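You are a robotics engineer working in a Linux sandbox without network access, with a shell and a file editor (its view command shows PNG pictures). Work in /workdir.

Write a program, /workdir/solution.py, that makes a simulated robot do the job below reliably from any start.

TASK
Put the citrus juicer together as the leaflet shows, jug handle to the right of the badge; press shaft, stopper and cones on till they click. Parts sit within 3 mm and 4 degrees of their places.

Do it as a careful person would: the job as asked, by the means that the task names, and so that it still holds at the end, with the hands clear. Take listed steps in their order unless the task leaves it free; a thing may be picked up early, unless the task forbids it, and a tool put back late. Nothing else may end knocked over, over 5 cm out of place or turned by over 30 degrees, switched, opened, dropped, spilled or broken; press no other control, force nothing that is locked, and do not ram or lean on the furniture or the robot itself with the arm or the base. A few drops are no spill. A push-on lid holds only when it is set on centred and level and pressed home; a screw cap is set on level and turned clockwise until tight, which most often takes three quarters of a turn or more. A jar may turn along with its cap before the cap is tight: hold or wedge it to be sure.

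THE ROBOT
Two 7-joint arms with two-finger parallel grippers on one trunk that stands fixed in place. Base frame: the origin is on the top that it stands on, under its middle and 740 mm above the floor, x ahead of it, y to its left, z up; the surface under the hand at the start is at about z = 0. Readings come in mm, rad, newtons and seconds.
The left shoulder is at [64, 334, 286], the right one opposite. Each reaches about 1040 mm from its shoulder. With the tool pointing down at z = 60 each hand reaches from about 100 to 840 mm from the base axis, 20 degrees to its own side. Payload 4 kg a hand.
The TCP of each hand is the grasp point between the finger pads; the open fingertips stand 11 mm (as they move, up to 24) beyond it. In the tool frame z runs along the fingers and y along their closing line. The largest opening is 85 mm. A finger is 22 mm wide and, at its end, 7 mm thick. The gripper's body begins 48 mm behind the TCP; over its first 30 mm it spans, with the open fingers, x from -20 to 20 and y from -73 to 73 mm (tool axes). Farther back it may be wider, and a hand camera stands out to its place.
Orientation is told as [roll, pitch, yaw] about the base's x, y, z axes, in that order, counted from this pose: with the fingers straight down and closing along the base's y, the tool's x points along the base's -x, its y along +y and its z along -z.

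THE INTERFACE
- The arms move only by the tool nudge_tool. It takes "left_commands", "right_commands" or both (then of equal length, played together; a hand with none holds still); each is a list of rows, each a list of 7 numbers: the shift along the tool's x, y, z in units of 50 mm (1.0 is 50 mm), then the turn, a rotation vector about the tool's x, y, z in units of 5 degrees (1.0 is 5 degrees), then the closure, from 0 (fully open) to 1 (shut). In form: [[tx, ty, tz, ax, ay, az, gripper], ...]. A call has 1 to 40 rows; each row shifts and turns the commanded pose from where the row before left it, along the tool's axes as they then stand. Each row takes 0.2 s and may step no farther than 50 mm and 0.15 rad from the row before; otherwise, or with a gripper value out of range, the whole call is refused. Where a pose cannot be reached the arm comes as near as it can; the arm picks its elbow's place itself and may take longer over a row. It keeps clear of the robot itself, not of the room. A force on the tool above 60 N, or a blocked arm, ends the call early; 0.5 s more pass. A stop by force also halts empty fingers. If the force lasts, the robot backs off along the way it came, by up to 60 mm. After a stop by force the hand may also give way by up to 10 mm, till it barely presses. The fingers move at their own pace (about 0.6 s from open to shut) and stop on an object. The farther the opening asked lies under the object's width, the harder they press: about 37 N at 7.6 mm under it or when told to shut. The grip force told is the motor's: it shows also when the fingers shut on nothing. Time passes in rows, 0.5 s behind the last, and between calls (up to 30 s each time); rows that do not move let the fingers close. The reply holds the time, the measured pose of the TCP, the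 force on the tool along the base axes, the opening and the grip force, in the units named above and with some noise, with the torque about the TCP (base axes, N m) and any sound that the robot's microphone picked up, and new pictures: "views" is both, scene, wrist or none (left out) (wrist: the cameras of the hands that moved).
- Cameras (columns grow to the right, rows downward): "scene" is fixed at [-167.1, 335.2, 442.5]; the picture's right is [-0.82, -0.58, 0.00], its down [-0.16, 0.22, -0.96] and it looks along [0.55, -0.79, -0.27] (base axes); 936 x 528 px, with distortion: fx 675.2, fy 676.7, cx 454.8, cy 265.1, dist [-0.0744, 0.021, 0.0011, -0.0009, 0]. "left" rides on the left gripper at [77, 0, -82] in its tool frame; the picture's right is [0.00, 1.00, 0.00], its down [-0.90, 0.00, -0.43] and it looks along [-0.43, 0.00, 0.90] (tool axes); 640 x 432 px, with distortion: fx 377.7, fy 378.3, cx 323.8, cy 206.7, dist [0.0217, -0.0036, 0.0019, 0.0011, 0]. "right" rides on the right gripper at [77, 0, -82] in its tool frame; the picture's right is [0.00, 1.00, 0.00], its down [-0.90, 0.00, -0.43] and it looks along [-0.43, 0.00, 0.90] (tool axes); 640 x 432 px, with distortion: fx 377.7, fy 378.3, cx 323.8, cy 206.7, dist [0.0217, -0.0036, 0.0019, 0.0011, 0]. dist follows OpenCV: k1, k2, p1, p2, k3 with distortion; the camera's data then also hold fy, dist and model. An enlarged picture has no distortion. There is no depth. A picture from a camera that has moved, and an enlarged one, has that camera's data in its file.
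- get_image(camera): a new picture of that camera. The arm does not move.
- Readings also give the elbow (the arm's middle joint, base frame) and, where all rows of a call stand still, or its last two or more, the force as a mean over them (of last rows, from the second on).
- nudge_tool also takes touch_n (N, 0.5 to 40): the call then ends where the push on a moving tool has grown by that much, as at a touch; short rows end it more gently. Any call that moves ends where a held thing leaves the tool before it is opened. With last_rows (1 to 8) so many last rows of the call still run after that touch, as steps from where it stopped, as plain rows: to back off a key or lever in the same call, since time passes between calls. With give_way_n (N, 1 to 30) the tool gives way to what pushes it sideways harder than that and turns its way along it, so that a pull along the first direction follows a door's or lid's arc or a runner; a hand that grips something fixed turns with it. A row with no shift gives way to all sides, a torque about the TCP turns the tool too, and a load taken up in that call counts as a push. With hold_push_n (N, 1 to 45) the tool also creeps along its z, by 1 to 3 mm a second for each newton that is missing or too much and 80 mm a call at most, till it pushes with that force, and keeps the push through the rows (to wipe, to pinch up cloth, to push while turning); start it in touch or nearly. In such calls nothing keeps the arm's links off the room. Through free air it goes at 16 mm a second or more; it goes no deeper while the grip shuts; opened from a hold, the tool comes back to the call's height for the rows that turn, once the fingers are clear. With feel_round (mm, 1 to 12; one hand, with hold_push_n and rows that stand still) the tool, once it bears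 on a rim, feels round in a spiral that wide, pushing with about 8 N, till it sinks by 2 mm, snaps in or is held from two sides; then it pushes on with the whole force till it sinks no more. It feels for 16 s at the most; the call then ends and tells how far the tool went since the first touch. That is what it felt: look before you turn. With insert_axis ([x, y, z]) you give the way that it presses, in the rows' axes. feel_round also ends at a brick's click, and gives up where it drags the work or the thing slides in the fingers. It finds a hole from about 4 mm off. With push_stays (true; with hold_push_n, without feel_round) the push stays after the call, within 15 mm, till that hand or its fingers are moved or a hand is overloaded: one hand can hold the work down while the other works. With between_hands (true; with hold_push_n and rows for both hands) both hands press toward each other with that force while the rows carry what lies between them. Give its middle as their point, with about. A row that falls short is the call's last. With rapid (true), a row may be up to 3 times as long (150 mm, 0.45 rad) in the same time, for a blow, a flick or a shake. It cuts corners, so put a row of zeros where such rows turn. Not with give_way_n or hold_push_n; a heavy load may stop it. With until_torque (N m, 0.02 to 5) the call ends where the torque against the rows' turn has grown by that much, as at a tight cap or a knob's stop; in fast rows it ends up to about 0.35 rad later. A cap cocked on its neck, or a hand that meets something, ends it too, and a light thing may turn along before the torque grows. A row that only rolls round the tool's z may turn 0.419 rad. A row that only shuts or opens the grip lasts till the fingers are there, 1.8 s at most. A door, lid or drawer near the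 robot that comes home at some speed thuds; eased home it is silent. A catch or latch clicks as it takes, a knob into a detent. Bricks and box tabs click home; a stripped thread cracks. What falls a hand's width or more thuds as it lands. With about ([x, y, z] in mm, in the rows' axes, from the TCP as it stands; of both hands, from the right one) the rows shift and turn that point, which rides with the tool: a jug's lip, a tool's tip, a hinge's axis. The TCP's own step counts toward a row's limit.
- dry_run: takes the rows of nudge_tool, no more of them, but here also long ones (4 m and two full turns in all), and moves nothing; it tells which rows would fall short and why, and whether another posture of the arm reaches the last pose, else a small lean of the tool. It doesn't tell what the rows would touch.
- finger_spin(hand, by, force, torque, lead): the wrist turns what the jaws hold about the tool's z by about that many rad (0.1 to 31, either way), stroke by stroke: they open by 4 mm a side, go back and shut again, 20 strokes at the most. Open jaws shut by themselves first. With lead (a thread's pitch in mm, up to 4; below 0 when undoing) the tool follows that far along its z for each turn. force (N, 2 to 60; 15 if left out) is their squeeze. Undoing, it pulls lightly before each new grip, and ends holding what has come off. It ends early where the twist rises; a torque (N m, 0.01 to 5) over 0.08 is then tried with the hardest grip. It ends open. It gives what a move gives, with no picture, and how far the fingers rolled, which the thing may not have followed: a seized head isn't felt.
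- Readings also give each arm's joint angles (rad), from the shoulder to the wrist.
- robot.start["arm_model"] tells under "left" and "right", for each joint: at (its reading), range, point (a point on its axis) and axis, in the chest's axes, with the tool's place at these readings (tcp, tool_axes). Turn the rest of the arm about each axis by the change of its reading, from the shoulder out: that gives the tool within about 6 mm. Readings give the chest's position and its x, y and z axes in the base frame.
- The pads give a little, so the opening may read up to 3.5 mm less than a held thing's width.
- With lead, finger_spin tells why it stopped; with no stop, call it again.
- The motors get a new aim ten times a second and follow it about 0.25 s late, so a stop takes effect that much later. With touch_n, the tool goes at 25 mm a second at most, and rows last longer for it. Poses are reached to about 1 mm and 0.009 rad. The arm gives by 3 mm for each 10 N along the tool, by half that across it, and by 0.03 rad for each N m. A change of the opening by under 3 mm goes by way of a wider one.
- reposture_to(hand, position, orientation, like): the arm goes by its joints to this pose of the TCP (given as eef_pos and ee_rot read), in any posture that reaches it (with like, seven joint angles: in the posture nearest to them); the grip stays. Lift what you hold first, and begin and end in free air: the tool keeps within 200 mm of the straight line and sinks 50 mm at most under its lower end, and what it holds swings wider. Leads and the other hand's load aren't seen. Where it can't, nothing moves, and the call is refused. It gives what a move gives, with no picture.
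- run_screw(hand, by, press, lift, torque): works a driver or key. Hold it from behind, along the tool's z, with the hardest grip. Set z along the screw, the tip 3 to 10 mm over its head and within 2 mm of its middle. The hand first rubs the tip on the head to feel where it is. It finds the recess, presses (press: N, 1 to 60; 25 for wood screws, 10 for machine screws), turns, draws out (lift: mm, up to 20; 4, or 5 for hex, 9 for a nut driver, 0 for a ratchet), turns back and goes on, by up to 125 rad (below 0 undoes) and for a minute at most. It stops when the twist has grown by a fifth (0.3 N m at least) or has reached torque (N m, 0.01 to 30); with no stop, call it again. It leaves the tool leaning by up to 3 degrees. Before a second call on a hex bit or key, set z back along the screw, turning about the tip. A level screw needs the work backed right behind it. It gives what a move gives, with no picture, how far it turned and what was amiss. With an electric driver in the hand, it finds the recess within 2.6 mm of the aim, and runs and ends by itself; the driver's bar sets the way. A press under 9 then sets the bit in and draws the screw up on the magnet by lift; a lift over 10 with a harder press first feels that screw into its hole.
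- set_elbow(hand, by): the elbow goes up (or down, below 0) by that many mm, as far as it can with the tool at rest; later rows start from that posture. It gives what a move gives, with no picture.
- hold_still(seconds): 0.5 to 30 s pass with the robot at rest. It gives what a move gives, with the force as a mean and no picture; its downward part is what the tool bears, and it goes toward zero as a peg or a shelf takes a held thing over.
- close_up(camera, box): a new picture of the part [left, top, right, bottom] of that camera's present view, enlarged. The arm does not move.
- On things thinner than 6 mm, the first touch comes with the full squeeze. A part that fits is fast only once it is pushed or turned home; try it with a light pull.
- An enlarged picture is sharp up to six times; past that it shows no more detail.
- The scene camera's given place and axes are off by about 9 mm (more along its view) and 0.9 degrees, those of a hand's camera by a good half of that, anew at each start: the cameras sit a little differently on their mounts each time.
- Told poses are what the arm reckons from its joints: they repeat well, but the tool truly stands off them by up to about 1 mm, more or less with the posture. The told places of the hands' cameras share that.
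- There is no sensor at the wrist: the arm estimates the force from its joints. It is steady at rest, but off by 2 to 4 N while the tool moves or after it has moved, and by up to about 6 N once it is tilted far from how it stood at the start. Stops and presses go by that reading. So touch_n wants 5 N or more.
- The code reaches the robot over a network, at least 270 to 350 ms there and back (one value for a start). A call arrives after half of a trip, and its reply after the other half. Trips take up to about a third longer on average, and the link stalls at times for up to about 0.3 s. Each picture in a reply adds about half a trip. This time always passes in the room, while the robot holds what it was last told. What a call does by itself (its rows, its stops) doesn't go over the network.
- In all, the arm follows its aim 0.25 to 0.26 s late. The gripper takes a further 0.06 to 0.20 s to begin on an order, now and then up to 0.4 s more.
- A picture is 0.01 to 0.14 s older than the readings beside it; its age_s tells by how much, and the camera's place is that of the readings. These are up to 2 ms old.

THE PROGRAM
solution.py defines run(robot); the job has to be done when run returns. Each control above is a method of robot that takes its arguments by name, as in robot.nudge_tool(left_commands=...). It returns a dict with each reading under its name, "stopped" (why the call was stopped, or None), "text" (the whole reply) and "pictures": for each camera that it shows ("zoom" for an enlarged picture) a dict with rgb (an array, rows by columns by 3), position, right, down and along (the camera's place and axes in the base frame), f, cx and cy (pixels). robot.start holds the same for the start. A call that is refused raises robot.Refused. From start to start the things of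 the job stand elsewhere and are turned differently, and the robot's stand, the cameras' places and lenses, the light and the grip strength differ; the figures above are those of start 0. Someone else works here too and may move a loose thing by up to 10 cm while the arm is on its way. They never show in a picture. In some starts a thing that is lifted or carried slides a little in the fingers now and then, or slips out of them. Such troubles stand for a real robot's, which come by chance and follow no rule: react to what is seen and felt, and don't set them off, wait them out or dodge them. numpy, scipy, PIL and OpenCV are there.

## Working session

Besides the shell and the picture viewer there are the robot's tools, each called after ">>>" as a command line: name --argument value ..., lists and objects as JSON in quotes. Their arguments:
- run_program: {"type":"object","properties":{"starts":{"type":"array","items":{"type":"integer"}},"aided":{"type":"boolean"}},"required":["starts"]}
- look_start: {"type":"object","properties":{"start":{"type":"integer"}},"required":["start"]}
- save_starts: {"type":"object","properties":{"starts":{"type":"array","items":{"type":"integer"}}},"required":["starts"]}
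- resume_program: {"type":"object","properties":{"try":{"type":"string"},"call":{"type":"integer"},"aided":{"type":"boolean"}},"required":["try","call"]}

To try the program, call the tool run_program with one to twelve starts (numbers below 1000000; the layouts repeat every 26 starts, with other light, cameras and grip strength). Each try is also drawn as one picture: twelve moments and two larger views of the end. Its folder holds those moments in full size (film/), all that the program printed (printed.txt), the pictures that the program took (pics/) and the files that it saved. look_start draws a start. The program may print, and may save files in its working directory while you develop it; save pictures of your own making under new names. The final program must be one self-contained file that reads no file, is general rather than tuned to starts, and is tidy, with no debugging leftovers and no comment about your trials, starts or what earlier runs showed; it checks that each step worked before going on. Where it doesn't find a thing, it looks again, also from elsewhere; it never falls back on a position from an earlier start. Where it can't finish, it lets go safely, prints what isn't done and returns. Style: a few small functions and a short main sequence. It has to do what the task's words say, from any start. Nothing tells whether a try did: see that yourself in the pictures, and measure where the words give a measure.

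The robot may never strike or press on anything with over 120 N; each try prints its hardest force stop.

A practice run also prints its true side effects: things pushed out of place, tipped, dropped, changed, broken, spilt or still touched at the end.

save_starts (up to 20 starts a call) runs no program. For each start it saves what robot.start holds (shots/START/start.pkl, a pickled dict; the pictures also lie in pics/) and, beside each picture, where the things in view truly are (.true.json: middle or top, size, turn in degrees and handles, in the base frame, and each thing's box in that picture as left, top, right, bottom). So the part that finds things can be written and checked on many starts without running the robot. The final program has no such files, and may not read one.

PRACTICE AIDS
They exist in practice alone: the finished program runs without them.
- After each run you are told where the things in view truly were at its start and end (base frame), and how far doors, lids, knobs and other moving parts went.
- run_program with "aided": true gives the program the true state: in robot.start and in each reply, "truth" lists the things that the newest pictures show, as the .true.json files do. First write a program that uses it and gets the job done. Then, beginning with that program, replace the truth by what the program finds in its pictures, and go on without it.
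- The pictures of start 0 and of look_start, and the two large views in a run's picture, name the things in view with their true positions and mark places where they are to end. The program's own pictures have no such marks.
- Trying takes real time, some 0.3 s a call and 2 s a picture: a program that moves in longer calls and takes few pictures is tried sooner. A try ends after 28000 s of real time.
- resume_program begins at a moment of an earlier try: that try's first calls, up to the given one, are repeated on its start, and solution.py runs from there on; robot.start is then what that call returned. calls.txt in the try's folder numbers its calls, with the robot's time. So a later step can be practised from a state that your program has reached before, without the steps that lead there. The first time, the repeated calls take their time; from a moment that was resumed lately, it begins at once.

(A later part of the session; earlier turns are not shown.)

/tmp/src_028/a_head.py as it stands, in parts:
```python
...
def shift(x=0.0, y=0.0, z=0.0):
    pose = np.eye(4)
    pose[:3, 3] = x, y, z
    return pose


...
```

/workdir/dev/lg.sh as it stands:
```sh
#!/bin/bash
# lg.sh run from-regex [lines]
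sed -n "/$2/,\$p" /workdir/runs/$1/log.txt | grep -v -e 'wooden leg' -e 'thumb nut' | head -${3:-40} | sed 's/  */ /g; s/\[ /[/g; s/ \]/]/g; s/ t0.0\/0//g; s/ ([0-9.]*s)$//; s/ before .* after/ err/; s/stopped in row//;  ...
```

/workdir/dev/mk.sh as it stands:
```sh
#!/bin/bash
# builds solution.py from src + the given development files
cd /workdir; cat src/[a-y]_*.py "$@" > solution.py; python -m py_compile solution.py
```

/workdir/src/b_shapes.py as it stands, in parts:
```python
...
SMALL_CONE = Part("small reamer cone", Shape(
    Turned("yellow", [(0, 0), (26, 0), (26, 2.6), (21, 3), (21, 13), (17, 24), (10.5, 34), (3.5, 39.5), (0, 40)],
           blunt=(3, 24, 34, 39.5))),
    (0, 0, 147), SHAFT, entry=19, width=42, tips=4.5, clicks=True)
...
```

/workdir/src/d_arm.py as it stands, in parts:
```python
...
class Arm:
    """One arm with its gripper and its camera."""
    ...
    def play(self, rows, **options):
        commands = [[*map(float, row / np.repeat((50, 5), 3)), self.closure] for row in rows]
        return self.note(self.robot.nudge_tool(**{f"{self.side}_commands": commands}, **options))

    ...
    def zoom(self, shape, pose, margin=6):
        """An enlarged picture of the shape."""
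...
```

>>> run_program --starts '[2,3,4,5,17,21]' --aided true

```text
start 2: the program ran to its end; ended at 535 s after 205 calls; force stops 0; side effects: cj bung is still touched; picture: runs/029_start2/film.png
truly, at the start (base frame, mm): juicer base middle [214.0, -204.0, 35.0], turned -50.0 degrees; juice jug middle [325.0, -416.0, 35.0], turned 178.0 degrees; fine juice sieve middle [131.0, -60.0, 14.0], turned -45.0 degrees; pulp strainer middle [204.0, 211.0, 17.0], turned -142.0 degrees; pulp wiper middle [372.0, -70.0, 8.0], turned 25.0 degrees; dust cover middle [492.0, -241.0, 37.0], turned 72.0 degrees; drive shaft middle [331.0, -161.0, 52.0], turned -154.0 degrees; spout stopper middle [513.0, -390.0, 11.0], turned 175.0 degrees; small reamer cone middle [120.0, 89.0, 20.0], turned -135.0 degrees; large reamer cone middle [633.0, -334.0, 27.0], turned -46.0 degrees; juicer leaflet middle [487.0, 49.0, 133.0], turned -45.0 degrees
truly, at the end (base frame, mm): juicer base middle [214.0, -204.0, 35.0], turned -50.0 degrees; juice jug middle [218.0, -209.0, 97.0], turned -50.0 degrees; fine juice sieve middle [131.0, -60.0, 14.0], turned -45.0 degrees; pulp strainer middle [204.0, 211.0, 17.0], turned -142.0 degrees; pulp wiper middle [372.0, -70.0, 8.0], turned 25.0 degrees; dust cover middle [492.0, -241.0, 37.0], turned 72.0 degrees; drive shaft middle [214.0, -204.0, 114.0], turned -160.0 degrees; spout stopper middle [164.0, -145.0, 153.0], turned -70.0 degrees; small reamer cone middle [120.0, 89.0, 20.0], turned -135.0 degrees; large reamer cone middle [633.0, -334.0, 27.0], turned -46.0 degrees; juicer leaflet middle [487.0, 49.0, 133.0], turned -45.0 degrees; press spindle middle [-78.0, 184.0, 31.0], turned -45.0 degrees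; spindle holder middle [-78.0, 184.0, 15.0], turned -45.0 degrees
#113 SLIDE juice jug [ 0.1 -0.1  2.7] 1 -3
#114 Setback: the juice jug does not go home
#205 CRASH KeyError(Part(name='spout stopper', shape=<<run_path>.Shape object at 0x7f972b9a9010>, seat=(-77, 0, 116), onto=Part(name='juice jug', shape=<<run_path>.Shape object at 0x7f972b94ab10>, seat=(0, 0, 62), onto=Part(name='drive shaft', shape=<<run_path>.Shape object at 0x7f972b9c91d0>, seat=(0, 0, 62), onto=Part(name='juicer base', shape=<<run_path>.Shape object at 0x7f972b9c06e0>, seat=(0, 0, 0), onto=None, entry=0, width=0, tips=0, rim=0, lean=48, clicks=False, period=360), entry=8, width=12, tips=74, rim=0, lean=48, clicks=True, period=0), entry=104, width=21, tips=40, rim=0, lean=24, clicks=False, period=360), entry=7, width=22, tips=9.5, rim=0, lean=48, clicks=True, period=0))
#205 BAD ['stopper 26.0 0 0', 'sieve 204.1 0 0']

start 3: the program ran to its end; ended at 1454 s after 885 calls; force stops 0; side effects: none; picture: runs/029_start3/film.png
truly, at the start (base frame, mm): juicer base middle [212.0, 129.0, 35.0], turned -156.0 degrees; juice jug middle [133.0, -121.0, 35.0], turned 91.0 degrees; fine juice sieve middle [216.0, 422.0, 14.0], turned 79.0 degrees; pulp strainer middle [394.0, 302.0, 17.0], turned -89.0 degrees; pulp wiper middle [375.0, 150.0, 8.0], turned 58.0 degrees; dust cover middle [337.0, -71.0, 37.0], turned -56.0 degrees; drive shaft middle [341.0, 409.0, 52.0], turned 33.0 degrees; spout stopper middle [288.0, 307.0, 11.0], turned -158.0 degrees; small reamer cone middle [542.0, 373.0, 20.0], turned 149.0 degrees; large reamer cone middle [464.0, -233.0, 27.0], turned 18.0 degrees; press spindle middle [275.0, 585.0, 31.0], turned -90.0 degrees; juicer leaflet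 middle [579.0, 90.0, 133.0], turned -90.0 degrees; three-armed plate middle [377.0, 735.0, 9.0], turned -90.0 degrees; spindle holder middle [275.0, 585.0, 15.0], turned -90.0 degrees; wooden leg middle [250.0, 670.0, 30.0], turned -90.0 degrees; pasta press leaflet middle [579.0, 920.0, 133.0], turned -90.0 degrees
truly, at the end (base frame, mm): juicer base middle [212.0, 129.0, 35.0], turned -156.0 degrees; juice jug middle [207.0, 125.0, 97.0], turned -148.0 degrees; fine juice sieve middle [213.0, 129.0, 133.0], turned -126.0 degrees; pulp strainer middle [212.0, 129.0, 144.0], turned 121.0 degrees; pulp wiper middle [211.0, 128.0, 138.0], turned -171.0 degrees; dust cover middle [337.0, -71.0, 37.0], turned -56.0 degrees; drive shaft middle [211.0, 128.0, 114.0], turned -105.0 degrees; spout stopper middle [277.0, 169.0, 127.0], turned 42.0 degrees; small reamer cone middle [211.0, 128.0, 167.0], turned -19.0 degrees; large reamer cone middle [464.0, -233.0, 27.0], turned 18.0 degrees; press spindle middle [275.0, 585.0, 31.0], turned -90.0 degrees; wooden leg middle [250.0, 670.0, 30.0], turned -90.0 degrees; spindle holder middle [275.0, 585.0, 15.0], turned -90.0 degrees
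#284 ['heard: pop'] small reamer cone
#326 Setback: a catch does not click
#439 Setback: a catch does not click
#552 Setback: a catch does not click
#660 Setback: a catch does not click
#771 Setback: a catch does not click
#881 Setback: a catch does not click
#881 Giving up: too many setbacks. Not done: small reamer cone, large reamer cone, dust cover
#885 BAD ['jug 1.7 8 0', 'stopper 10.2 0 0']

start 4: the program ran to its end; ended at 918 s after 411 calls; force stops 0; side effects: none; picture: runs/029_start4/film.png
truly, at the start (base frame, mm): juicer base middle [337.0, -177.0, 35.0], turned 87.0 degrees; fine juice sieve middle [145.0, 58.0, 14.0], turned -83.0 degrees; pulp strainer middle [365.0, 82.0, 17.0], turned -92.0 degrees; pulp wiper middle [460.0, -58.0, 8.0], turned -179.0 degrees; dust cover middle [458.0, -391.0, 37.0], turned -91.0 degrees; drive shaft middle [456.0, 187.0, 52.0], turned 38.0 degrees; spout stopper middle [303.0, -16.0, 11.0], turned 144.0 degrees; small reamer cone middle [343.0, 203.0, 20.0], turned -54.0 degrees; juicer leaflet middle [629.0, -160.0, 133.0], turned -90.0 degrees; press spindle middle [325.0, 335.0, 31.0], turned -90.0 degrees; spindle holder middle [325.0, 335.0, 15.0], turned -90.0 degrees; three-armed plate middle [427.0, 485.0, 9.0], turned -90.0 degrees
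truly, at the end (base frame, mm): juicer base middle [337.0, -177.0, 35.0], turned 87.0 degrees; juice jug middle [338.0, -171.0, 97.0], turned 86.0 degrees; fine juice sieve middle [337.0, -177.0, 133.0], turned -107.0 degrees; pulp strainer middle [337.0, -177.0, 144.0], turned -96.0 degrees; pulp wiper middle [338.0, -177.0, 138.0], turned -94.0 degrees; dust cover middle [337.0, -177.0, 191.0], turned -33.0 degrees; drive shaft middle [337.0, -177.0, 114.0], turned 4.0 degrees; spout stopper middle [333.0, -254.0, 127.0], turned 142.0 degrees; small reamer cone middle [337.0, -177.0, 167.0], turned -43.0 degrees; large reamer cone middle [337.0, -177.0, 177.0], turned -95.0 degrees
#155 Setback: the fine juice sieve is not where it was
#209 Setback: the pulp strainer does not go home
#240 Setback: the pulp strainer does not go home
#400 SLIDE dust cover [0.8 0.1 2.9] 0 0
#411 ALL GOOD []

start 5: the program ran to its end; ended at 449 s after 190 calls; force stops 0; side effects: none; picture: runs/029_start5/film.png
truly, at the start (base frame, mm): juicer base middle [268.0, -689.0, 35.0], turned -95.0 degrees; juice jug middle [154.0, -948.0, 35.0], turned 109.0 degrees; fine juice sieve middle [297.0, -517.0, 14.0], turned -96.0 degrees; pulp strainer middle [466.0, -409.0, 17.0], turned -133.0 degrees; pulp wiper middle [493.0, -684.0, 8.0], turned -87.0 degrees; dust cover middle [399.0, -911.0, 37.0], turned -117.0 degrees; drive shaft middle [409.0, -608.0, 52.0], turned 169.0 degrees; spout stopper middle [387.0, -790.0, 11.0], turned 156.0 degrees; small reamer cone middle [209.0, -394.0, 20.0], turned 116.0 degrees; large reamer cone middle [301.0, -1166.0, 27.0], turned -69.0 degrees; pasta press leaflet middle [629.0, 70.0, 133.0], turned -90.0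 degrees; three-armed plate middle [427.0, -115.0, 9.0], turned -90.0 degrees; wooden leg middle [300.0, -120.0, 30.0], turned -90.0 degrees; pasta press base middle [320.0, 70.0, 48.0], turned -90.0 degrees; wooden leg middle [300.0, -180.0, 30.0], turned -90.0 degrees; press spindle middle [325.0, -265.0, 31.0], turned -90.0 degrees
truly, at the end (base frame, mm): juicer base middle [268.0, -689.0, 35.0], turned -95.0 degrees; juice jug middle [154.0, -948.0, 35.0], turned 109.0 degrees; fine juice sieve middle [297.0, -517.0, 14.0], turned -96.0 degrees; pulp strainer middle [466.0, -409.0, 17.0], turned -133.0 degrees; pulp wiper middle [493.0, -684.0, 8.0], turned -87.0 degrees; dust cover middle [399.0, -911.0, 37.0], turned -117.0 degrees; drive shaft middle [396.0, -700.0, 10.0], turned -129.0 degrees; spout stopper middle [387.0, -790.0, 11.0], turned 156.0 degrees; small reamer cone middle [209.0, -394.0, 20.0], turned 116.0 degrees
#53 ['heard: thud'] drive shaft
#53 Setback: stopped (right hand): the held thing left the tool; the commanded pose is now the measured one
#82 Setback: the drive shaft is nowhere to be seen
#108 Setback: the drive shaft is nowhere to be seen
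#134 Setback: the drive shaft is nowhere to be seen
#160 Setback: the drive shaft is nowhere to be seen
#186 Setback: the drive shaft is nowhere to be seen
#186 Giving up: too many setbacks. Not done: drive shaft, juice jug, spout stopper, fine juice sieve, pulp strainer, pulp wiper, small reamer cone, large reamer cone, dust cover
#190 BAD ['shaft 165.3 0 95', 'jug 284.4 -156 0']

start 17: the program ran to its end; ended at 528 s after 224 calls; force stops 0; side effects: none; picture: runs/029_start17/film.png
truly, at the start (base frame, mm): juicer base middle [215.0, 40.0, 35.0], turned -90.0 degrees; juice jug middle [169.0, -158.0, 35.0], turned -127.0 degrees; fine juice sieve middle [45.0, 167.0, 14.0], turned -105.0 degrees; pulp strainer middle [254.0, 305.0, 17.0], turned -82.0 degrees; pulp wiper middle [335.0, 46.0, 8.0], turned 87.0 degrees; dust cover middle [356.0, -154.0, 37.0], turned -89.0 degrees; drive shaft middle [390.0, 16.0, 52.0], turned -175.0 degrees; spout stopper middle [87.0, 10.0, 11.0], turned -168.0 degrees; small reamer cone middle [401.0, 404.0, 20.0], turned 25.0 degrees; large reamer cone middle [383.0, -334.0, 27.0], turned -29.0 degrees; press spindle middle [225.0, 535.0, 31.0], turned -90.0 degrees; juicer leaflet middle [533.0, 56.0, 133.0], turned -91.0 degrees; spindle holder middle [225.0, 535.0, 15.0], turned -90.0 degrees; wooden leg middle [200.0, 620.0, 30.0], turned -90.0 degrees; three-armed plate middle [327.0, 685.0, 9.0], turned -90.0 degrees; wooden leg middle [200.0, 680.0, 30.0], turned -90.0 degrees
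truly, at the end (base frame, mm): juicer base middle [215.0, 40.0, 35.0], turned -90.0 degrees; juice jug middle [215.0, 34.0, 97.0], turned -90.0 degrees; fine juice sieve middle [45.0, 167.0, 14.0], turned -105.0 degrees; pulp strainer middle [254.0, 305.0, 17.0], turned -82.0 degrees; pulp wiper middle [335.0, 46.0, 8.0], turned 87.0 degrees; dust cover middle [356.0, -154.0, 37.0], turned -89.0 degrees; drive shaft middle [215.0, 40.0, 114.0], turned -173.0 degrees; spout stopper middle [87.0, 10.0, 11.0], turned -168.0 degrees; small reamer cone middle [401.0, 404.0, 20.0], turned 25.0 degrees; large reamer cone middle [383.0, -334.0, 27.0], turned -29.0 degrees; press spindle middle [225.0, 535.0, 31.0], turned -90.0 degrees; wooden leg middle [200.0, 620.0, 30.0], turned -90.0 degrees; wooden leg middle [200.0, 680.0, 30.0], turned -90.0 degrees; wooden leg middle [200.0, 740.0, 30.0], turned -90.0 degrees; thumb nut middle [135.0, 615.0, 7.0], turned -90.0 degrees; spindle holder middle [225.0, 535.0, 15.0], turned -90.0 degrees
#139 Setback: the spout stopper is not where it was
#154 Setback: the spout stopper is not where it was
#169 Setback: the spout stopper is not where it was
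#184 Setback: the spout stopper is not where it was
#201 Setback: the spout stopper is not where it was
#219 Setback: the spout stopper is not where it was
#219 Giving up: too many setbacks. Not done: spout stopper, fine juice sieve, pulp strainer, pulp wiper, small reamer cone, large reamer cone, dust cover
#224 BAD ['stopper 203.2 0 0', 'sieve 243.0 0 0']

start 21: the program ran to its end; ended at 1686 s after 920 calls; force stops 0; side effects: none; picture: runs/029_start21/film.png
truly, at the start (base frame, mm): juicer base middle [210.0, -245.0, 35.0], turned -40.0 degrees; juice jug middle [319.0, -437.0, 35.0], turned 119.0 degrees; fine juice sieve middle [92.0, -117.0, 14.0], turned 150.0 degrees; pulp strainer middle [233.0, 229.0, 17.0], turned -109.0 degrees; pulp wiper middle [344.0, -111.0, 8.0], turned 114.0 degrees; dust cover middle [492.0, -251.0, 37.0], turned -70.0 degrees; drive shaft middle [260.0, 6.0, 52.0], turned 95.0 degrees; spout stopper middle [359.0, -303.0, 11.0], turned 101.0 degrees; small reamer cone middle [113.0, 132.0, 20.0], turned 78.0 degrees; large reamer cone middle [599.0, -342.0, 27.0], turned 94.0 degrees; juicer leaflet middle [487.0, 49.0, 133.0], turned -45.0 degrees
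truly, at the end (base frame, mm): juicer base middle [210.0, -245.0, 35.0], turned -40.0 degrees; juice jug middle [216.0, -250.0, 97.0], turned -40.0 degrees; fine juice sieve middle [212.0, -246.0, 133.0], turned -143.0 degrees; pulp strainer middle [212.0, -246.0, 144.0], turned -164.0 degrees; pulp wiper middle [212.0, -245.0, 138.0], turned 143.0 degrees; dust cover middle [492.0, -251.0, 37.0], turned -70.0 degrees; drive shaft middle [211.0, -245.0, 114.0], turned 95.0 degrees; spout stopper middle [152.0, -197.0, 127.0], turned 175.0 degrees; small reamer cone middle [211.0, -245.0, 167.0], turned 43.0 degrees; large reamer cone middle [599.0, -342.0, 27.0], turned 94.0 degrees; juicer leaflet middle [487.0, 49.0, 133.0], turned -45.0 degrees
#106 Setback: the juice jug is not where it was
#153 Setback: the spout stopper is not where it was
#246 Setback: there is no free way for the hand
#329 ['heard: thud'] small reamer cone
#329 Setback: stopped (right hand): the held thing left the tool; the commanded pose is now the measured one
#380 ['heard: pop'] small reamer cone
#463 Setback: a catch does not click
#577 Setback: a catch does not click
#689 Setback: a catch does not click
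#804 Setback: a catch does not click
#916 Setback: a catch does not click
#916 Giving up: too many setbacks. Not done: small reamer cone, large reamer cone, dust cover
#920 BAD ['wiper 2.0 3 0', 'cone 427.7 0 0']
```

```bash
cd /workdir; dev/lg.sh 029_start2 '#10[5-9]' 16; echo ...; dev/lg.sh 029_start2 'add_part spout' 90 | grep -v search
```

```text
 #105 t262 rep r [333.3, -416.8, 239.9] [-0.2 -12.1 161.8] F [-0.2, 0.1, -1.1] w 20.9 37.6 
 #106 t266 rep r [213.6, -201.5, 249.9] [-0.3 -11.9 -66.6] F [-0.1, 0.5, -0.7] w 20.9 37.2 
 > check_hold right
 fit v107 juice jug [214.1 -203.8 184.1] d [-0.2 0.1 0.] [0. 0. -0.1] sup 0.88 e 0.57 err [-0.1 0.8 0.1] y-0.1 t0.3/0
 fit v107 juice jug [214.1 -204.1 184.4] d [0.2 -0.2 0.3] [-0.2 -0.2 0.] sup 0.91 e 0.57 err [-0.1 0.7 0.4] y-0.1 t0.4/0
 sight_load v107 true slide [-0.5 -0.2 0.2] tilt 0 yaw -0.1
 #108 t271 nud r [213.2, -202.4, 237.0] [-0.3 -12.1 -66.6] F [-1.2, 0.8, -1.6] w 20.9 37.4 {'touch_n': 7} 
 #109 t274 nud r [213.4, -201.6, 226.4] [-0.3 -12.1 -66.6] F [-1.4, 0.5, -1.9] w 20.9 36.8 {'touch_n': 7} 
 #110 t283 nud r [213.4, -202.0, 194.6] [-0.3 -12.1 -66.6] F [-0.7, 0.1, -1.0] w 20.9 36.9 {'touch_n': 7} 
 #111 t291 nud r [213.2, -202.2, 162.0] [-0.3 -12.1 -66.6] F [-1.7, 0.3, -0.7] w 20.9 36.7 {'touch_n': 7} 
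 #112 t299 nud r [213.4, -201.6, 131.5] [-0.2 -12.3 -66.5] F [-1.8, 2.0, 3.7] w 20.9 36.6 {'touch_n': 7} 
 off [0.1 0.2 1.2] [0.1 -0.2 -0.]
 > check_hold right
 fit v113 juice jug [214.3 -204.5 63.7] d [0.3 0. 0.] [-0. -0. -0.1] sup 0.78 e 0.50 err [-0.2 0.1 0.7] y0.1 t0.2/1
 fit v113 juice jug [214. -203.7 63.9] d [-0.8 0.1 0.2] [0.1 0.7 -0.1] sup 0.91 e 0.59 err [-0.3 0.5 0.8] y-0.0 t0.6/1
 PRINT SLIDE juice jug [0.1 -0.1 2.7] 1 -3
...
 > add_part spout stopper
 plan right tilt 0 r 457 stopover None
 > sight_seat spout stopper right
 #155 t426 rep r [164.4, -144.1, 173.8] [-0.1 -0.2 -57.3] F [-0.3, 0.4, -0.4] w 85.1 0.1 
 fit v156 juicer base [213.8 -204. 0.] d [-0.6 -0.2 0.] [0. 0. 0.] sup 0.85 e 0.66 err [-0.2 -0. 0.] y-0.1
 fit v157 juice jug [214.2 -204.4 62.] d [0.5 0.1 0.] [0. 0. -0.2] sup 0.93 e 0.39 err [-0.2 0.2 0.] y-0.1
 fit v157 juice jug [214.2 -204.4 62.] d [0. 0. 0.] [0. 0. 0.] sup 0.94 e 0.39 err [-0.2 0.2 0.] y-0.1
 > pick spout stopper right
 #158 t432 rep r [513.2, -386.5, 176.3] [0.1 0.2 -157.] F [-1.2, 0.6, 0.2] w 85.1 0.1 
 fit v160 spout stopper [513.1 -390.1 0.] d [0.1 0.1 0.] [0. 0. 0.] sup 0.99 e 0.75 err [0.1 -0.1 0.]
 #161 t435 nud r [512.8, -386.2, 175.9] [0.1 0.2 -156.9] F [-1.1, 0.2, 0.0] w 33.7 0.0 
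 #162 t441 nud r [513.1, -390.2, 61.1] [0.1 0.2 -156.9] F [0.5, 0.3, 0.3] w 33.7 0.0 {'touch_n': 10} 
 fit v163 spout stopper [513. -390.2 0.] d [-0. -0.1 0.] [0. 0. 0.] sup 1.00 e 0.81 err [0. -0.2 0.]
 #164 t445 nud r [512.8, -390.0, 33.5] [0.1 0.2 -156.9] F [-1.6, 0.6, -0.2] w 33.7 0.1 {'touch_n': 8} 
 #165 t446 nud r [512.6, -390.2, 33.3] [0.1 0.2 -156.9] F [-1.5, 0.6, -0.1] w 22.0 36.8 
 fit v166 spout stopper [512.6 -390.2 0.] d [-0.4 0.1 0.] [0. 0. 0.] sup 1.00 e 0.61 err [-0.4 -0.2 0.] t0.0/1
 fit v166 spout stopper [512.4 -390.5 -0.2] d [-0.2 -0.4 -0.2] [-1. -0. 0.] sup 0.98 e 0.61 err [-0.6 -0.3 -0.2] t1.0/1
 sight_load v166 true slide [0.4 -0. 0.] tilt 1 yaw 0.0
 #167 t449 nud r [513.1, -390.2, 74.1] [-0.1 -0.1 -156.9] F [-0.2, 1.3, -1.1] w 22.0 36.8 
 > insert right
 #168 t450 rep r [512.7, -390.3, 120.3] [-0.1 -0.1 -156.9] F [-1.1, 0.4, -0.5] w 22.0 36.8 
 #169 t454 rep r [166.4, -144.7, 174.1] [0.1 0.3 -57.9] F [-0.2, 0.1, -1.0] w 21.6 36.7 
 > check_hold right
 fit v170 spout stopper [166.6 -144.9 140.9] d [-0.3 -0.3 0.1] [-0.7 0.5 0.] sup 0.98 e 0.71 err [0.5 -0.8 -0.1] t0.7/1
 sight_load v170 true slide [0.7 0.1 -0.2] tilt 1 yaw 0.0
 fit v171 juicer base [214.6 -204.8 0.] d [0. 0. 0.] [0. 0. 0.] sup 0.89 e 0.51 err [0.6 -0.8 0.] y-0.1
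 #172 t460 nud r [165.9, -144.9, 161.5] [0.1 0.3 -57.9] F [-0.5, 0.1, -0.1] w 21.6 36.6 {'touch_n': 7} 
 #173 t463 nud r [166.3, -144.5, 152.1] [0.1 0.2 -57.9] F [-0.5, 0.3, 0.3] w 21.6 36.5 {'touch_n': 7} 
 > check_hold right
 fit v174 spout stopper [166.6 -144.7 118.8] d [-0.3 -0.4 0.] [-0.9 0.3 -0.] sup 1.00 e 0.70 err [0.4 -0.7 -0.2] t0.8/1
 sight_load v174 true slide [0.5 0.1 -0.2] tilt 1 yaw 0.0
 > release right
 #175 t465 nud r [166.3, -144.4, 152.2] [0.1 0.3 -57.9] F [-0.4, 0.2, 0.3] w 34.1 0.1 
 #176 t466 nud r [165.9, -145.0, 179.6] [0.2 0.3 -57.9] F [-0.4, 0.5, -1.2] w 34.1 0.1 
 #177 t468 nud r [165.8, -144.9, 179.2] [0.1 0.3 -57.9] F [-0.2, 0.5, -0.8] w 85.1 0.2 
 > is_seated spout stopper
 #178 t471 rep r [222.0, -217.6, 274.3] [-0.1 0.2 -60.9] F [-0.9, 0.5, -0.6] w 85.1 0.0 
 fit v180 spout stopper [165.8 -145.1 116.1] d [-0. 0.9 0.1] [-0.1 -0. 0.] sup 0.49 e 0.54 err [-0.1 -1.1 -0.9] t0.1/0
 > hunt spout stopper
 #181 t475 rep r [133.3, -87.8, 355.1] [0.2 -0.2 -59.9] F [0.0, -0.6, -0.9] w 85.1 0.0 
 #183 t478 rep r [189.8, -157.8, 354.8] [0. 0.3 -64.3] F [0.9, 1.2, -0.4] w 85.1 0.1 
 #185 t484 rep r [37.6, 47.5, 354.8] [0.3 0. -103.] F [0.2, 0.3, -0.2] w 85.1 0.1 
 #187 t486 rep r [38.3, 28.3, 389.9] [0.2 0.1 -103.1] F [-0.3, 0.3, -0.5] w 85.1 0.1 
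 #188 t492 rep r [419.4, -355.8, 390.1] [-0.1 0.1 -114.] F [-0.4, 0.9, -1.0] w 85.1 0.3 
 #189 t493 rep r [440.2, -357.0, 354.7] [-0.2 0. -113.9] F [-0.3, 0.9, -1.3] w 85.1 0.0 
 #191 t497 rep r [344.0, -39.6, 354.7] [0.2 0.2 -100.5] F [0.3, 0.4, -0.5] w 85.1 0.0 
 #193 t500 rep r [290.5, -94.9, 354.9] [-0.1 0.1 -100.6] F [-0.9, -0.1, -2.0] w 85.1 0.1 
 #194 t503 rep r [78.1, -0.5, 355.0] [0.1 -0.1 -39.9] F [-0.7, 0.3, -0.2] w 85.1 0.0 
 #195 t505 rep r [86.4, 138.2, 355.3] [-0.2 -0.2 -40.] F [-0.1, -0.3, -0.5] w 85.1 0.0 
 #197 t509 rep r [78.4, -0.6, 355.5] [0. 0. -40.1] F [-0.6, 1.4, -0.7] w 85.1 0.0 
 #198 t513 rep r [384.2, -266.5, 354.7] [-0.1 0.2 -76.7] F [0.1, 0.1, -0.7] w 85.1 0.1 
 #199 t515 rep r [513.5, -241.5, 354.9] [-0.2 -0.3 -77.1] F [0.3, 0.4, 0.0] w 85.1 0.0 
 > take_off spout stopper
 #201 t520 rep r [165.2, -145.7, 183.7] [0.1 -0.1 -59.4] F [-0.2, 1.7, 0.3] w 85.1 0.0 
 #202 t522 nud r [165.4, -145.8, 183.9] [0.1 0. -59.5] F [-0.2, 1.8, 0.3] w 36.3 0.1 
 #203 t530 nud r [165.0, -145.7, 149.7] [0.1 0. -59.5] F [0.2, 0.1, -0.1] w 36.3 0.0 {'touch_n': 7} 
 #204 t532 nud r [165.1, -145.7, 149.8] [0.1 0. -59.5] F [-0.2, -0.3, -0.2] w 21.6 36.7 
 > free_hand
 #205 t535 nud r [164.7, -145.6, 174.6] [0.2 0. -59.5] F [-0.2, 0.8, -0.5] w 21.6 36.7 {'touch_n': 10} 
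 Traceback (most recent call last):
 File "solution.py", line 1323, in run
 try: _run(Spy(robot))
 ~~~~^^^^^^^^^^^^
 File "solution.py", line 1217, in run
 persist(bench, add_part, part)
 ~~~~~~~^^^^^^^^^^^^^^^^^^^^^^^
 File "solution.py", line 1197, in persist
 return step(bench, *things)
 File "solution.py", line 1284, in g
 try: r=f(*a,**k)
 ~^^^^^^^^
 File "solution.py", line 1168, in add_part
 take_off(bench, part)
 ~~~~~~~~^^^^^^^^^^^^^
 File "solution.py", line 1284, in g
 try: r=f(*a,**k)
 ~^^^^^^^^
 File "solution.py", line 1139, in take_off
 return free_hand(bench)
 File "solution.py", line 1284, in g
 try: r=f(*a,**k)
 ~^^^^^^^^
```

```bash
cd /workdir && dev/lg.sh 029_start2 'sight_load v113' 8; echo; grep -h 'true slide' runs/029*/log.txt | awk '{print}' | grep -v 'tilt 0 yaw -\?0\.' | head -20; grep -H SLIDE runs/029*/log.txt runs/027*/log.txt; echo; dev/lg.sh 029_start3 'add_part small' 80 | grep -v search | tail -52
```

```text
 sight_load v113 true slide [0.1 -0.1 2.7] tilt 1 yaw -3.2
 #114 t302 nud r [213.4, -201.9, 130.4] [-0.1 -12.4 -65.5] F [-1.4, -0.2, 0.4] w 20.9 37.5 {'touch_n': 7} [' 5 : TOUCH']
 PRINT Setback: the juice jug does not go home
 > free_hand
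 #115 t311 nud r [213.3, -202.9, 252.5] [-0.1 -12.4 -65.1] F [-1.2, -0.1, -0.5] w 20.9 36.9 {'touch_n': 10} 
 > set_down right
 #116 t315 rep r [337.8, -439.0, 239.7] [0.1 -12.2 158.6] F [0.2, 0.2, -0.1] w 20.9 36.6 
 #117 t318 rep r [337.8, -438.3, 93.6] [0.1 -12.2 158.7] F [-0.2, 0.0, -0.7] w 20.9 36.8 

   sight_load v60 true slide [ 0.4 -0.4  0. ] tilt 1 yaw 0.0 (0.0s)
    sight_load v117 true slide [-0.2 -1.  -0.1] tilt 0 yaw -1.0 (0.7s)
    sight_load v113 true slide [ 0.1 -0.1  2.7] tilt 1 yaw -3.2 (0.7s)
   sight_load v166 true slide [ 0.4 -0.   0. ] tilt 1 yaw 0.0 (0.0s)
    sight_load v170 true slide [ 0.7  0.1 -0.2] tilt 1 yaw 0.0 (0.1s)
    sight_load v174 true slide [ 0.5  0.1 -0.2] tilt 1 yaw 0.0 (0.0s)
   sight_load v127 true slide [-1.1  0.5  0.2] tilt 0 yaw -1.3 (0.7s)
    sight_load v138 true slide [-0.5  0.2  0.1] tilt 0 yaw -1.4 (0.7s)
    sight_load v220 true slide [-0.2  0.1  1.6] tilt 1 yaw 0.0 (0.1s)
    sight_load v224 true slide [0.4 0.4 0.9] tilt 1 yaw 0.0 (0.1s)
    sight_load v274 true slide [-0.8  0.6 -0.2] tilt 1 yaw 0.0 (0.1s)
    sight_load v278 true slide [-0.6  0.5  0.2] tilt 1 yaw 0.0 (0.1s)
   sight_load v88 true slide [-1.1  0.6  0. ] tilt 0 yaw 1.2 (0.6s)
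    sight_load v136 true slide [0.3 1.1 0.6] tilt 1 yaw 0.0 (0.1s)
    sight_load v140 true slide [-0.1  0.8  0.5] tilt 1 yaw 0.0 (0.1s)
    sight_load v178 true slide [-0.7  0.5  1.1] tilt 1 yaw 0.0 (0.1s)
    sight_load v182 true slide [-1.   0.4  0.9] tilt 1 yaw 0.0 (0.1s)
    sight_load v205 true slide [-0.6  1.7  0.9] tilt 1 yaw 0.0 (0.1s)
    sight_load v209 true slide [0.1 1.1 0.2] tilt 1 yaw 0.0 (0.1s)
   sight_load v120 true slide [0.9 0.3 0. ] tilt 1 yaw 0.0 (0.0s)
runs/029_start2/log.txt:    PRINT SLIDE juice jug [ 0.1 -0.1  2.7] 1 -3
runs/029_start4/log.txt:    PRINT SLIDE dust cover [0.8 0.1 2.9] 0 0
runs/027_start4/log.txt:    PRINT SLIDE pulp strainer [ 0.   0.5 -2.4] 6 0
runs/027_start4/log.txt:    PRINT SLIDE pulp wiper [-0.1  0.4  0. ] 4 -1
runs/027_start4/log.txt:    PRINT SLIDE pulp wiper [-0.3  0.6  0.2] 5 -1
runs/027_start4/log.txt:    PRINT SLIDE pulp wiper [ 0.3  0.7 -0. ] 4 -1
runs/027_start4/log.txt:    PRINT SLIDE pulp wiper [-0.2  0.6 -0.2] 5 -1
runs/027_start7/log.txt:    PRINT SLIDE drive shaft [ 1.1 -0.2  2.9] 0 0
runs/027_start7/log.txt:    PRINT SLIDE drive shaft [ 2.  -0.5  2.8] 0 0

 fit v264 juicer base [210.8 129.5 0.] d [0. 0.1 0.] [0. 0. 0.] sup 0.87 e 0.81 err [-1.2 0.5 0.] y0.3
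 #265 t636 nud l [211.0, 129.1, 197.4] [-0.1 0. 89.7] F [0.5, -0.7, 0.1] w 41.5 39.7 {'touch_n': 7} 
 #266 t642 nud l [211.0, 129.5, 175.9] [-0.1 0. 89.7] F [0.0, -0.4, 0.6] w 41.5 40.1 {'touch_n': 7} 
 > check_hold left
 fit v267 small reamer cone [211. 129.6 148.5] d [0.1 -0.5 -1.1] [0.1 -0.3 -0.] sup 0.94 e 0.63 err [-1. -0.3 -1.7] t0.4/0
 sight_load v267 true slide [-0.7 -0.8 -0.6] tilt 0 yaw 0.0
 > release left
 #268 t644 nud l [211.1, 129.4, 176.0] [-0.1 0. 89.2] F [0.6, -0.2, 0.0] w 54.7 0.0 
 #269 t646 nud l [210.7, 129.1, 226.4] [-0.1 0.1 89.2] F [-0.2, -1.0, 0.2] w 54.7 0.0 
 #270 t648 nud l [210.6, 129.0, 226.2] [-0.1 0.1 89.2] F [-0.4, -1.2, 0.5] w 85.3 0.1 
 > is_seated small reamer cone
 #271 t650 rep l [211.8, 144.0, 294.7] [-0.1 -0.1 87.] F [0.3, 0.0, -1.3] w 85.3 0.1 
 fit v273 small reamer cone [211.2 128.8 149.] d [-0. 0.7 2.] [-0.4 0.1 0.] sup 0.91 e 0.87 err [-0.8 -1.3 0.7] t0.4/0
 > press_home
 > press small reamer cone
 #274 t652 rep l [211.5, 129.5, 225.4] [0. -0.2 84.4] F [1.0, -0.6, 0.4] w 85.3 0.0 
 #275 t654 nud l [210.6, 129.6, 225.3] [0. -0.1 84.4] F [0.5, 0.0, 0.5] w 0.0 31.8 
 #276 t658 nud l [210.8, 129.2, 212.3] [0. -0.1 84.4] F [1.2, -0.8, 0.9] w 0.0 32.1 
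 #277 t659 nud l [210.8, 129.2, 212.6] [0. -0.1 84.4] F [0.8, -1.1, 1.4] w 0.0 32.3 
 #278 t660 nud l [210.8, 129.1, 211.8] [0. -0.1 84.4] F [0.8, 0.1, 1.4] w 0.0 32.2 
 #279 t661 nud l [210.8, 129.2, 211.8] [0. -0.1 84.4] F [0.9, 0.0, 1.4] w 0.0 32.2 
 #280 t662 nud l [211.0, 129.1, 211.4] [0. -0.1 84.4] F [0.8, -0.3, 2.7] w 0.0 29.6 
 #281 t663 nud l [210.9, 129.1, 211.4] [0. -0.1 84.4] F [1.0, 0.0, 3.1] w 0.0 29.6 
 #282 t664 nud l [211.0, 129.0, 211.3] [0. -0.1 84.4] F [0.3, 0.2, 3.7] w 0.0 29.5 
 off [0.2 -0.5 1.3] [-0. -0.1 -0.1]
 #283 t665 nud l [211.1, 128.9, 210.7] [0. -0.1 84.4] F [0.2, -1.0, 5.8] w 0.0 29.6 ['heard: snap']
 off [0.3 -0.6 1.1] [-0. -0.1 -0.1]
 PRINT ['heard: pop'] small reamer cone
 #284 t666 nud l [210.2, 129.5, 225.9] [0. -0.1 84.4] F [-0.4, -0.3, 1.3] w 0.0 32.2 ['heard: pop']
 #285 t668 nud l [210.1, 129.5, 225.7] [0. -0.1 84.4] F [0.0, 0.1, 0.0] w 85.3 0.1 
 > press spout stopper
 #286 t670 rep l [281.6, 161.2, 209.6] [0. -0.1 99.2] F [-0.6, -1.0, 1.1] w 85.3 0.2 
 #287 t672 rep l [280.9, 161.0, 177.2] [0. -0.1 99.2] F [1.1, -0.1, -0.1] w 85.3 0.0 
 TRUTH moved juice jug [206.0, 127.0, 97.0] -155.0 -> [209.0, 136.0, 111.0] -161.0 14
 TRUTH moved fine juice sieve [212.0, 130.0, 133.0] -123.0 -> [221.0, 146.0, 143.0] -136.0 14
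 TRUTH moved pulp strainer [211.0, 130.0, 144.0] 130.0 -> [224.0, 150.0, 154.0] 112.0 14
 TRUTH moved pulp wiper [212.0, 130.0, 138.0] -156.0 -> [222.0, 148.0, 148.0] -178.0 14
 TRUTH moved drive shaft [212.0, 129.0, 114.0] -94.0 -> [218.0, 142.0, 125.0] -108.0 15
 TRUTH moved spout stopper [282.0, 163.0, 127.0] 33.0 -> [291.0, 168.0, 122.0] 27.0 14
 TRUTH moved small reamer cone [212.0, 129.0, 167.0] -8.0 -> [227.0, 153.0, 176.0] -23.0 15
 #288 t674 nud l [281.2, 160.5, 178.3] [0.3 0.2 99.5] F [0.3, -2.3, 3.2] w 2.7 34.4 
 TRUTH moved fine juice sieve [221.0, 146.0, 143.0] -136.0 -> [227.0, 144.0, 144.0] -136.0 17
 TRUTH moved pulp strainer [224.0, 150.0, 154.0] 112.0 -> [231.0, 147.0, 155.0] 111.0 17
 TRUTH moved pulp wiper [222.0, 148.0, 148.0] -178.0 -> [228.0, 146.0, 150.0] -179.0 17
 TRUTH moved drive shaft [218.0, 142.0, 125.0] -108.0 -> [222.0, 141.0, 126.0] -108.0 18
 TRUTH moved spout stopper [291.0, 168.0, 122.0] 27.0 -> [295.0, 165.0, 118.0] 26.0 17
 #289 t677 nud l [287.5, 157.1, 174.4] [-0.6 0.8 99.3] F [6.5, -3.2, 22.8] w 3.1 34.2 
 TRUTH moved juice jug [212.0, 136.0, 112.0] -162.0 -> [198.0, 139.0, 117.0] -161.0 23
 TRUTH moved fine juice sieve [227.0, 144.0, 144.0] -136.0 -> [216.0, 148.0, 147.0] -134.0 23
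 TRUTH moved pulp strainer [231.0, 147.0, 155.0] 111.0 -> [220.0, 152.0, 157.0] 113.0 23
 TRUTH moved pulp wiper [228.0, 146.0, 150.0] -179.0 -> [217.0, 150.0, 152.0] -178.0 23
 TRUTH moved drive shaft [222.0, 141.0, 126.0] -108.0 -> [209.0, 145.0, 130.0] -106.0 23
```

```bash
cd /workdir && dev/lg.sh 029_start21 '#36[5-9]' 24 | cut -c1-130; echo; for f in runs/027*/log.txt runs/029*/log.txt; do awk -v f=${f:5:11} '/> press /{p=$3" "$4" "$5} /heard: snap/{s=$0; getline; while ($0 !~ /#[0-9]+ t/) getline; print f,p; print "   " s; print "   " $0}' $f; done | sed 's/  */ /g; s/\[ /[/g; s/t[0-9]* nud//; s/\] \[[^F]*F/] F/; s/ w 0.0 [0-9.]*//' | paste - - - | grep -v stopper | cut -c1-200
```

```text
 #365 t870 nud r [210.3, -244.6, 176.1] [0. 0.2 171.] F [-0.6, -0.6, 1.6] w 54.7 0.1 
 #366 t872 nud r [210.3, -244.8, 226.3] [-0.1 0.2 171.] F [-0.5, 0.4, 0.2] w 54.7 0.1 
 #367 t874 nud r [210.3, -244.8, 226.0] [0. 0.2 171.] F [-0.5, 0.3, 0.7] w 85.1 0.0 
 > is_seated small reamer cone
 #368 t876 rep r [195.9, -242.6, 295.1] [-0.3 0.3 169.4] F [-0.5, -0.3, -1.5] w 85.1 0.1 
 fit v370 small reamer cone [210.4 -244.5 149.6] d [-1.1 0.7 2.6] [-0.2 0.1 0.] sup 0.95 e 0.84 err [0.5 0.5 1.3] t0.2/0
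 > press_home
 > press small reamer cone
 #371 t879 rep r [211.1, -245.8, 225.1] [0. -0.1 155.3] F [0.5, 0.9, -0.7] w 85.1 0.1 
 #372 t881 nud r [211.3, -245.7, 225.1] [-0.1 -0.1 155.4] F [-0.2, 1.0, -0.2] w 0.0 18.3 
 #373 t885 nud r [211.0, -245.9, 212.1] [0. -0.1 155.4] F [-0.6, 0.7, 0.8] w 0.0 18.5 
 #374 t886 nud r [211.1, -245.9, 212.3] [-0.1 -0.1 155.4] F [-0.8, 0.7, 0.4] w 0.0 19.2 
 #375 t887 nud r [211.2, -245.8, 211.7] [-0.1 -0.1 155.4] F [0.2, -0.2, 2.6] w 0.0 19.6 
 #376 t888 nud r [211.1, -245.9, 211.7] [-0.1 -0.1 155.4] F [0.5, -0.1, 2.3] w 0.0 19.2 
 #377 t889 nud r [211.0, -245.6, 211.5] [-0.1 -0.1 155.4] F [0.4, -0.3, 3.5] w 0.0 19.2 
 #378 t890 nud r [211.0, -245.6, 211.5] [-0.1 -0.1 155.4] F [0.4, -0.3, 3.3] w 0.0 18.9 
 #379 t892 nud r [211.2, -245.5, 210.5] [-0.1 0. 155.4] F [0.4, 0.0, 3.9] w 0.0 14.7 ['heard: snap']
 PRINT ['heard: pop'] small reamer cone
 #380 t893 nud r [210.6, -246.0, 225.2] [-0.1 0. 155.4] F [-0.4, -0.1, -0.6] w 0.0 18.9 ['heard: pop']
 #381 t895 nud r [210.7, -245.9, 225.1] [-0.1 -0.1 155.4] F [-0.4, -0.3, -0.6] w 84.7 0.1 
 > press spout stopper
 #382 t901 rep r [181.5, -626.1, 430.2] [-0.1 0.1 112.4] F [-0.9, 1.5, 0.6] w 84.7 0.1 ['POSTURE [-1.18, 0.02, -0.0, 1.45, -0.0, 1
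 #383 t904 rep l [151.6, -196.6, 176.2] [-0.3 0. 125.4] F [-0.4, -1.1, 0.3] w 85.1 0.1 
 #384 t906 nud l [152.0, -196.3, 176.5] [-0.2 0. 125.5] F [-0.5, -1.3, 0.4] w 0.0 19.9 

027_start4/ drive shaft 	 #74  r [336.6, -176.9, 189.6] F [1.9, 0.1, 5.1] ['heard: snap']	 #75  r [335.8, -177.3, 204.7] F [0.2, -0.1, -0.8] 
027_start4/ drive shaft 	 #243  r [338.4, -177.9, 189.6] F [-0.7, -1.7, 4.0] ['heard: snap', 'stops so far: 1, the hardest at 61 N']	 #244  r [338.4, -177.1, 204.8] F [-0.2, 0.0, -1.2] ['stops so far:
027_start4/ drive shaft 	 #374  r [336.9, -178.8, 189.8] F [-1.3, -0.1, 2.9] ['heard: snap', 'stops so far: 2, the hardest at 61 N']	 #375  r [337.0, -177.7, 205.1] F [-1.2, 0.8, -0.6] ['stops so far:
027_start4/ small reamer cone	 #413  r [337.1, -175.3, 210.3] F [-0.8, -0.9, 3.9] ['heard: snap', 'stops so far: 2, the hardest at 61 N']	 #414  r [336.7, -175.6, 225.7] F [-2.1, -1.1, -0.3] ['stops s
027_start4/ large reamer cone	 #456  r [336.7, -175.2, 226.7] F [-0.6, -0.3, 0.2] ['heard: snap', 'stops so far: 2, the hardest at 61 N']	 #457  r [336.7, -175.2, 241.6] F [-0.7, -1.2, -1.5] ['stops s
027_start7/ drive shaft 	 #86  l [232.4, -242.0, 189.9] F [0.6, -1.5, 3.8] ['heard: snap']	 #87  l [232.0, -241.6, 204.9] F [0.9, -1.8, -0.1] 
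027_start7/ small reamer cone	 #331  l [232.1, -241.5, 210.5] F [0.6, 1.3, 3.4] ['heard: snap']	 #332  l [231.9, -241.5, 225.8] F [-0.8, 1.2, -3.3] 
027_start7/ large reamer cone	 #368  r [231.0, -241.3, 226.6] F [1.0, -1.1, 2.8] ['heard: snap']	 #369  r [231.1, -241.7, 241.3] F [1.0, -1.5, -1.2] 
027_start8/ drive shaft 	 #74  r [358.5, -378.8, 190.2] F [-0.5, -0.4, 4.1] ['heard: snap']	 #75  r [357.7, -378.5, 204.6] F [-0.6, 0.2, -0.9] 
027_start8/ small reamer cone	 #300  r [358.8, -379.2, 210.6] F [-1.2, 1.0, 3.2] ['heard: snap']	 #301  r [358.0, -379.2, 225.4] F [-0.8, -0.2, -0.8] 
027_start8/ large reamer cone	 #337  r [358.2, -379.2, 226.9] F [0.2, 1.3, 1.0] ['heard: snap']	 #338  r [358.0, -378.9, 241.0] F [-0.4, 1.1, -1.2] 
029_start17 drive shaft 	 #84  r [214.8, 39.7, 190.0] F [-0.9, 1.5, 1.5] ['heard: snap']	 #85  r [214.6, 39.3, 204.6] F [0.6, 0.7, -2.1] 
029_start2/ drive shaft 	 #74  l [214.6, -204.8, 190.5] F [-0.4, 0.9, 4.4] ['heard: snap']	 #75  l [214.4, -204.6, 205.0] F [-1.5, 0.6, -0.6] 
029_start21 drive shaft 	 #80  l [209.1, -244.3, 190.4] F [-0.1, -2.0, 2.6] ['heard: snap']	 #81  l [209.6, -245.0, 205.1] F [-1.0, -1.1, -2.0] 
029_start21 small reamer cone	 #379  r [211.2, -245.5, 210.5] F [0.4, 0.0, 3.9] ['heard: snap']	 #380  r [210.6, -246.0, 225.2] F [-0.4, -0.1, -0.6] ['heard: pop']
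029_start3/ drive shaft 	 #74  l [211.1, 128.8, 190.0] F [-0.2, -0.2, 4.4] ['heard: snap']	 #75  l [210.9, 129.3, 205.3] F [0.2, 0.2, 0.2] 
029_start3/ small reamer cone	 #283  l [211.1, 128.9, 210.7] F [0.2, -1.0, 5.8] ['heard: snap']	 #284  l [210.2, 129.5, 225.9] F [-0.4, -0.3, 1.3] ['heard: pop']
029_start4/ drive shaft 	 #74  r [336.9, -177.9, 189.5] F [0.4, -0.3, 4.4] ['heard: snap']	 #75  r [336.2, -177.7, 204.7] F [-0.5, 0.7, -0.5] 
029_start4/ small reamer cone	 #342  r [336.8, -177.6, 210.1] F [-1.0, 0.8, 3.7] ['heard: snap']	 #343  r [336.4, -177.6, 225.8] F [0.1, 1.7, -2.4] 
029_start4/ large reamer cone	 #378  r [336.5, -176.8, 226.8] F [-0.5, 0.6, 0.3] ['heard: snap']	 #379  r [337.0, -176.9, 241.0] F [-0.8, -0.1, 0.2] 
```

```bash
cd /workdir && cat dev/e4.py; sed -n '282,286p' runs/029_start3/calls.txt | cut -c1-250; cat > dev/e5.py <<'EOF'
def _run(robot):
    arm=Arm(robot,'left'); arm.closure=1.0
    robot.hold_still(seconds=2)
    arm.play(np.zeros((3,6)))
    v=arm.zoom(SMALL_CONE.shape,shift(211,129,147),10)
    for i in range(14): arm.play([np.array([0,0,-.2,0,0,0])])
    arm.play([np.array([0,0,-10,0,0,0])])
EOF
cat dev/dbg.py dev/e5.py >/tmp/x.py; dev/mk.sh /tmp/x.py
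```

```text
def _run(robot):
    a=Arm(robot,'right')
    p=a.pose.copy(); p[:3,3]=(315,-660.2,147+26.7)
    a.grip(54); a.slide(p,step=3); a.grip(0)
    def rep(x):
        a.look(); print(x,a.force,a.snaps,a.pops,*[tr(k)[0::2] for k in('small reamer cone','drive shaft','juice jug')])
    piv=p@shift(z=17)
    for ang in(1.5,3,4.5,6):
        a.slide(piv@turn(x=ang)@inv(piv)@p,step=.3); rep(ang)
        if a.pops: break
    a.slide(shift(z=2)@p,step=.3); rep('back')
    for z in(5,12):
        a.slide(shift(z=z)@p,step=.5); rep(z)
282 663.8 s nudge_tool
283 664.8 s nudge_tool
284 666.4 s nudge_tool
285 668.4 s nudge_tool
286 670.2 s reposture_to
```

>>> resume_program --try "029_start3" --call 283 --aided true

```text
start 3: the program ran to its end; ended at 685 s after 20 calls; force stops 0; side effects: none; picture: runs/030_start3/film.png
truly, at the start (base frame, mm): juicer base middle [212.0, 129.0, 35.0], turned -156.0 degrees; juice jug middle [133.0, -121.0, 35.0], turned 91.0 degrees; fine juice sieve middle [216.0, 422.0, 14.0], turned 79.0 degrees; pulp strainer middle [394.0, 302.0, 17.0], turned -89.0 degrees; pulp wiper middle [375.0, 150.0, 8.0], turned 58.0 degrees; dust cover middle [337.0, -71.0, 37.0], turned -56.0 degrees; drive shaft middle [341.0, 409.0, 52.0], turned 33.0 degrees; spout stopper middle [288.0, 307.0, 11.0], turned -158.0 degrees; small reamer cone middle [542.0, 373.0, 20.0], turned 149.0 degrees; large reamer cone middle [464.0, -233.0, 27.0], turned 18.0 degrees; press spindle middle [275.0, 585.0, 31.0], turned -90.0 degrees; juicer leaflet middle [579.0, 90.0, 133.0], turned -90.0 degrees; three-armed plate middle [377.0, 735.0, 9.0], turned -90.0 degrees; spindle holder middle [275.0, 585.0, 15.0], turned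 -90.0 degrees; wooden leg middle [250.0, 670.0, 30.0], turned -90.0 degrees; pasta press leaflet middle [579.0, 920.0, 133.0], turned -90.0 degrees
truly, at the end (base frame, mm): juicer base middle [212.0, 129.0, 35.0], turned -156.0 degrees; juice jug middle [206.0, 127.0, 97.0], turned -155.0 degrees; fine juice sieve middle [212.0, 130.0, 133.0], turned -123.0 degrees; pulp strainer middle [211.0, 130.0, 144.0], turned 130.0 degrees; pulp wiper middle [212.0, 130.0, 138.0], turned -156.0 degrees; dust cover middle [337.0, -71.0, 37.0], turned -56.0 degrees; drive shaft middle [212.0, 129.0, 114.0], turned -94.0 degrees; spout stopper middle [282.0, 163.0, 127.0], turned 33.0 degrees; small reamer cone middle [212.0, 129.0, 167.0], turned -8.0 degrees; large reamer cone middle [464.0, -233.0, 27.0], turned 18.0 degrees; juicer leaflet middle [579.0, 90.0, 133.0], turned -90.0 degrees
#6 ['heard: pop'] None
#18 BAD ['stopper 2.7 0 0', 'cone 465.6 0 0']
```

```bash
cd /workdir && dev/lg.sh 030_start3 '#2' 16; ls runs/030_start3
```

```text
 #2 t670 nud l [210.9, 129.0, 210.7] [0. -0.1 84.4] F [0.2, -0.8, 4.8] w 0.0 29.6 
 #4 t671 nud l [210.9, 129.0, 210.7] [0. -0.1 84.4] F [-0.1, -1.1, 4.8] w 0.0 30.0 
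 #5 t672 nud l [210.9, 129.0, 210.7] [0. -0.1 84.4] F [0.2, -0.9, 4.9] w 0.0 29.3 
 PRINT ['heard: pop'] None
 #6 t673 nud l [210.5, 130.0, 210.6] [0. -0.1 84.4] F [0.3, -0.6, 1.0] w 0.0 32.4 ['heard: pop']
 #7 t674 nud l [210.6, 129.9, 210.6] [0. -0.1 84.4] F [0.5, -0.4, 0.8] w 0.0 32.4 
 #8 t675 nud l [210.6, 129.9, 210.6] [0. -0.1 84.4] F [0.5, -0.8, 1.0] w 0.0 32.3 
 #9 t676 nud l [210.6, 129.9, 210.6] [0. -0.1 84.4] F [1.0, -1.1, 1.0] w 0.0 31.7 
 #10 t677 nud l [210.6, 129.9, 210.6] [0. -0.1 84.4] F [1.1, -0.8, 0.8] w 0.0 32.0 
 #11 t678 nud l [210.9, 129.4, 211.0] [0. -0.1 84.4] F [1.1, -0.8, 0.8] w 0.0 32.3 
 #12 t679 nud l [210.9, 129.5, 211.5] [0. -0.1 84.4] F [0.7, -1.5, 0.7] w 0.0 31.9 
 #13 t680 nud l [210.9, 129.5, 211.4] [0. -0.1 84.4] F [0.5, -1.7, 1.2] w 0.0 32.2 
 #14 t681 nud l [210.9, 129.5, 211.4] [0. -0.1 84.4] F [0.3, -1.5, 1.4] w 0.0 32.2 
 #15 t682 nud l [210.7, 129.4, 212.3] [0. -0.1 84.4] F [0.7, -0.1, 1.8] w 0.0 32.2 
 #16 t683 nud l [210.7, 129.4, 212.2] [0. -0.1 84.4] F [0.6, -0.2, 1.7] w 0.0 31.8 
 #17 t684 nud l [210.7, 129.4, 212.2] [0. -0.1 84.4] F [0.5, -0.1, 1.5] w 0.0 32.0 
calls.txt
film
film.png
log.txt
pics
printed.txt
solution.py
v003.pkl
v003.png
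```

View /workdir/runs/030_start3/v003.png

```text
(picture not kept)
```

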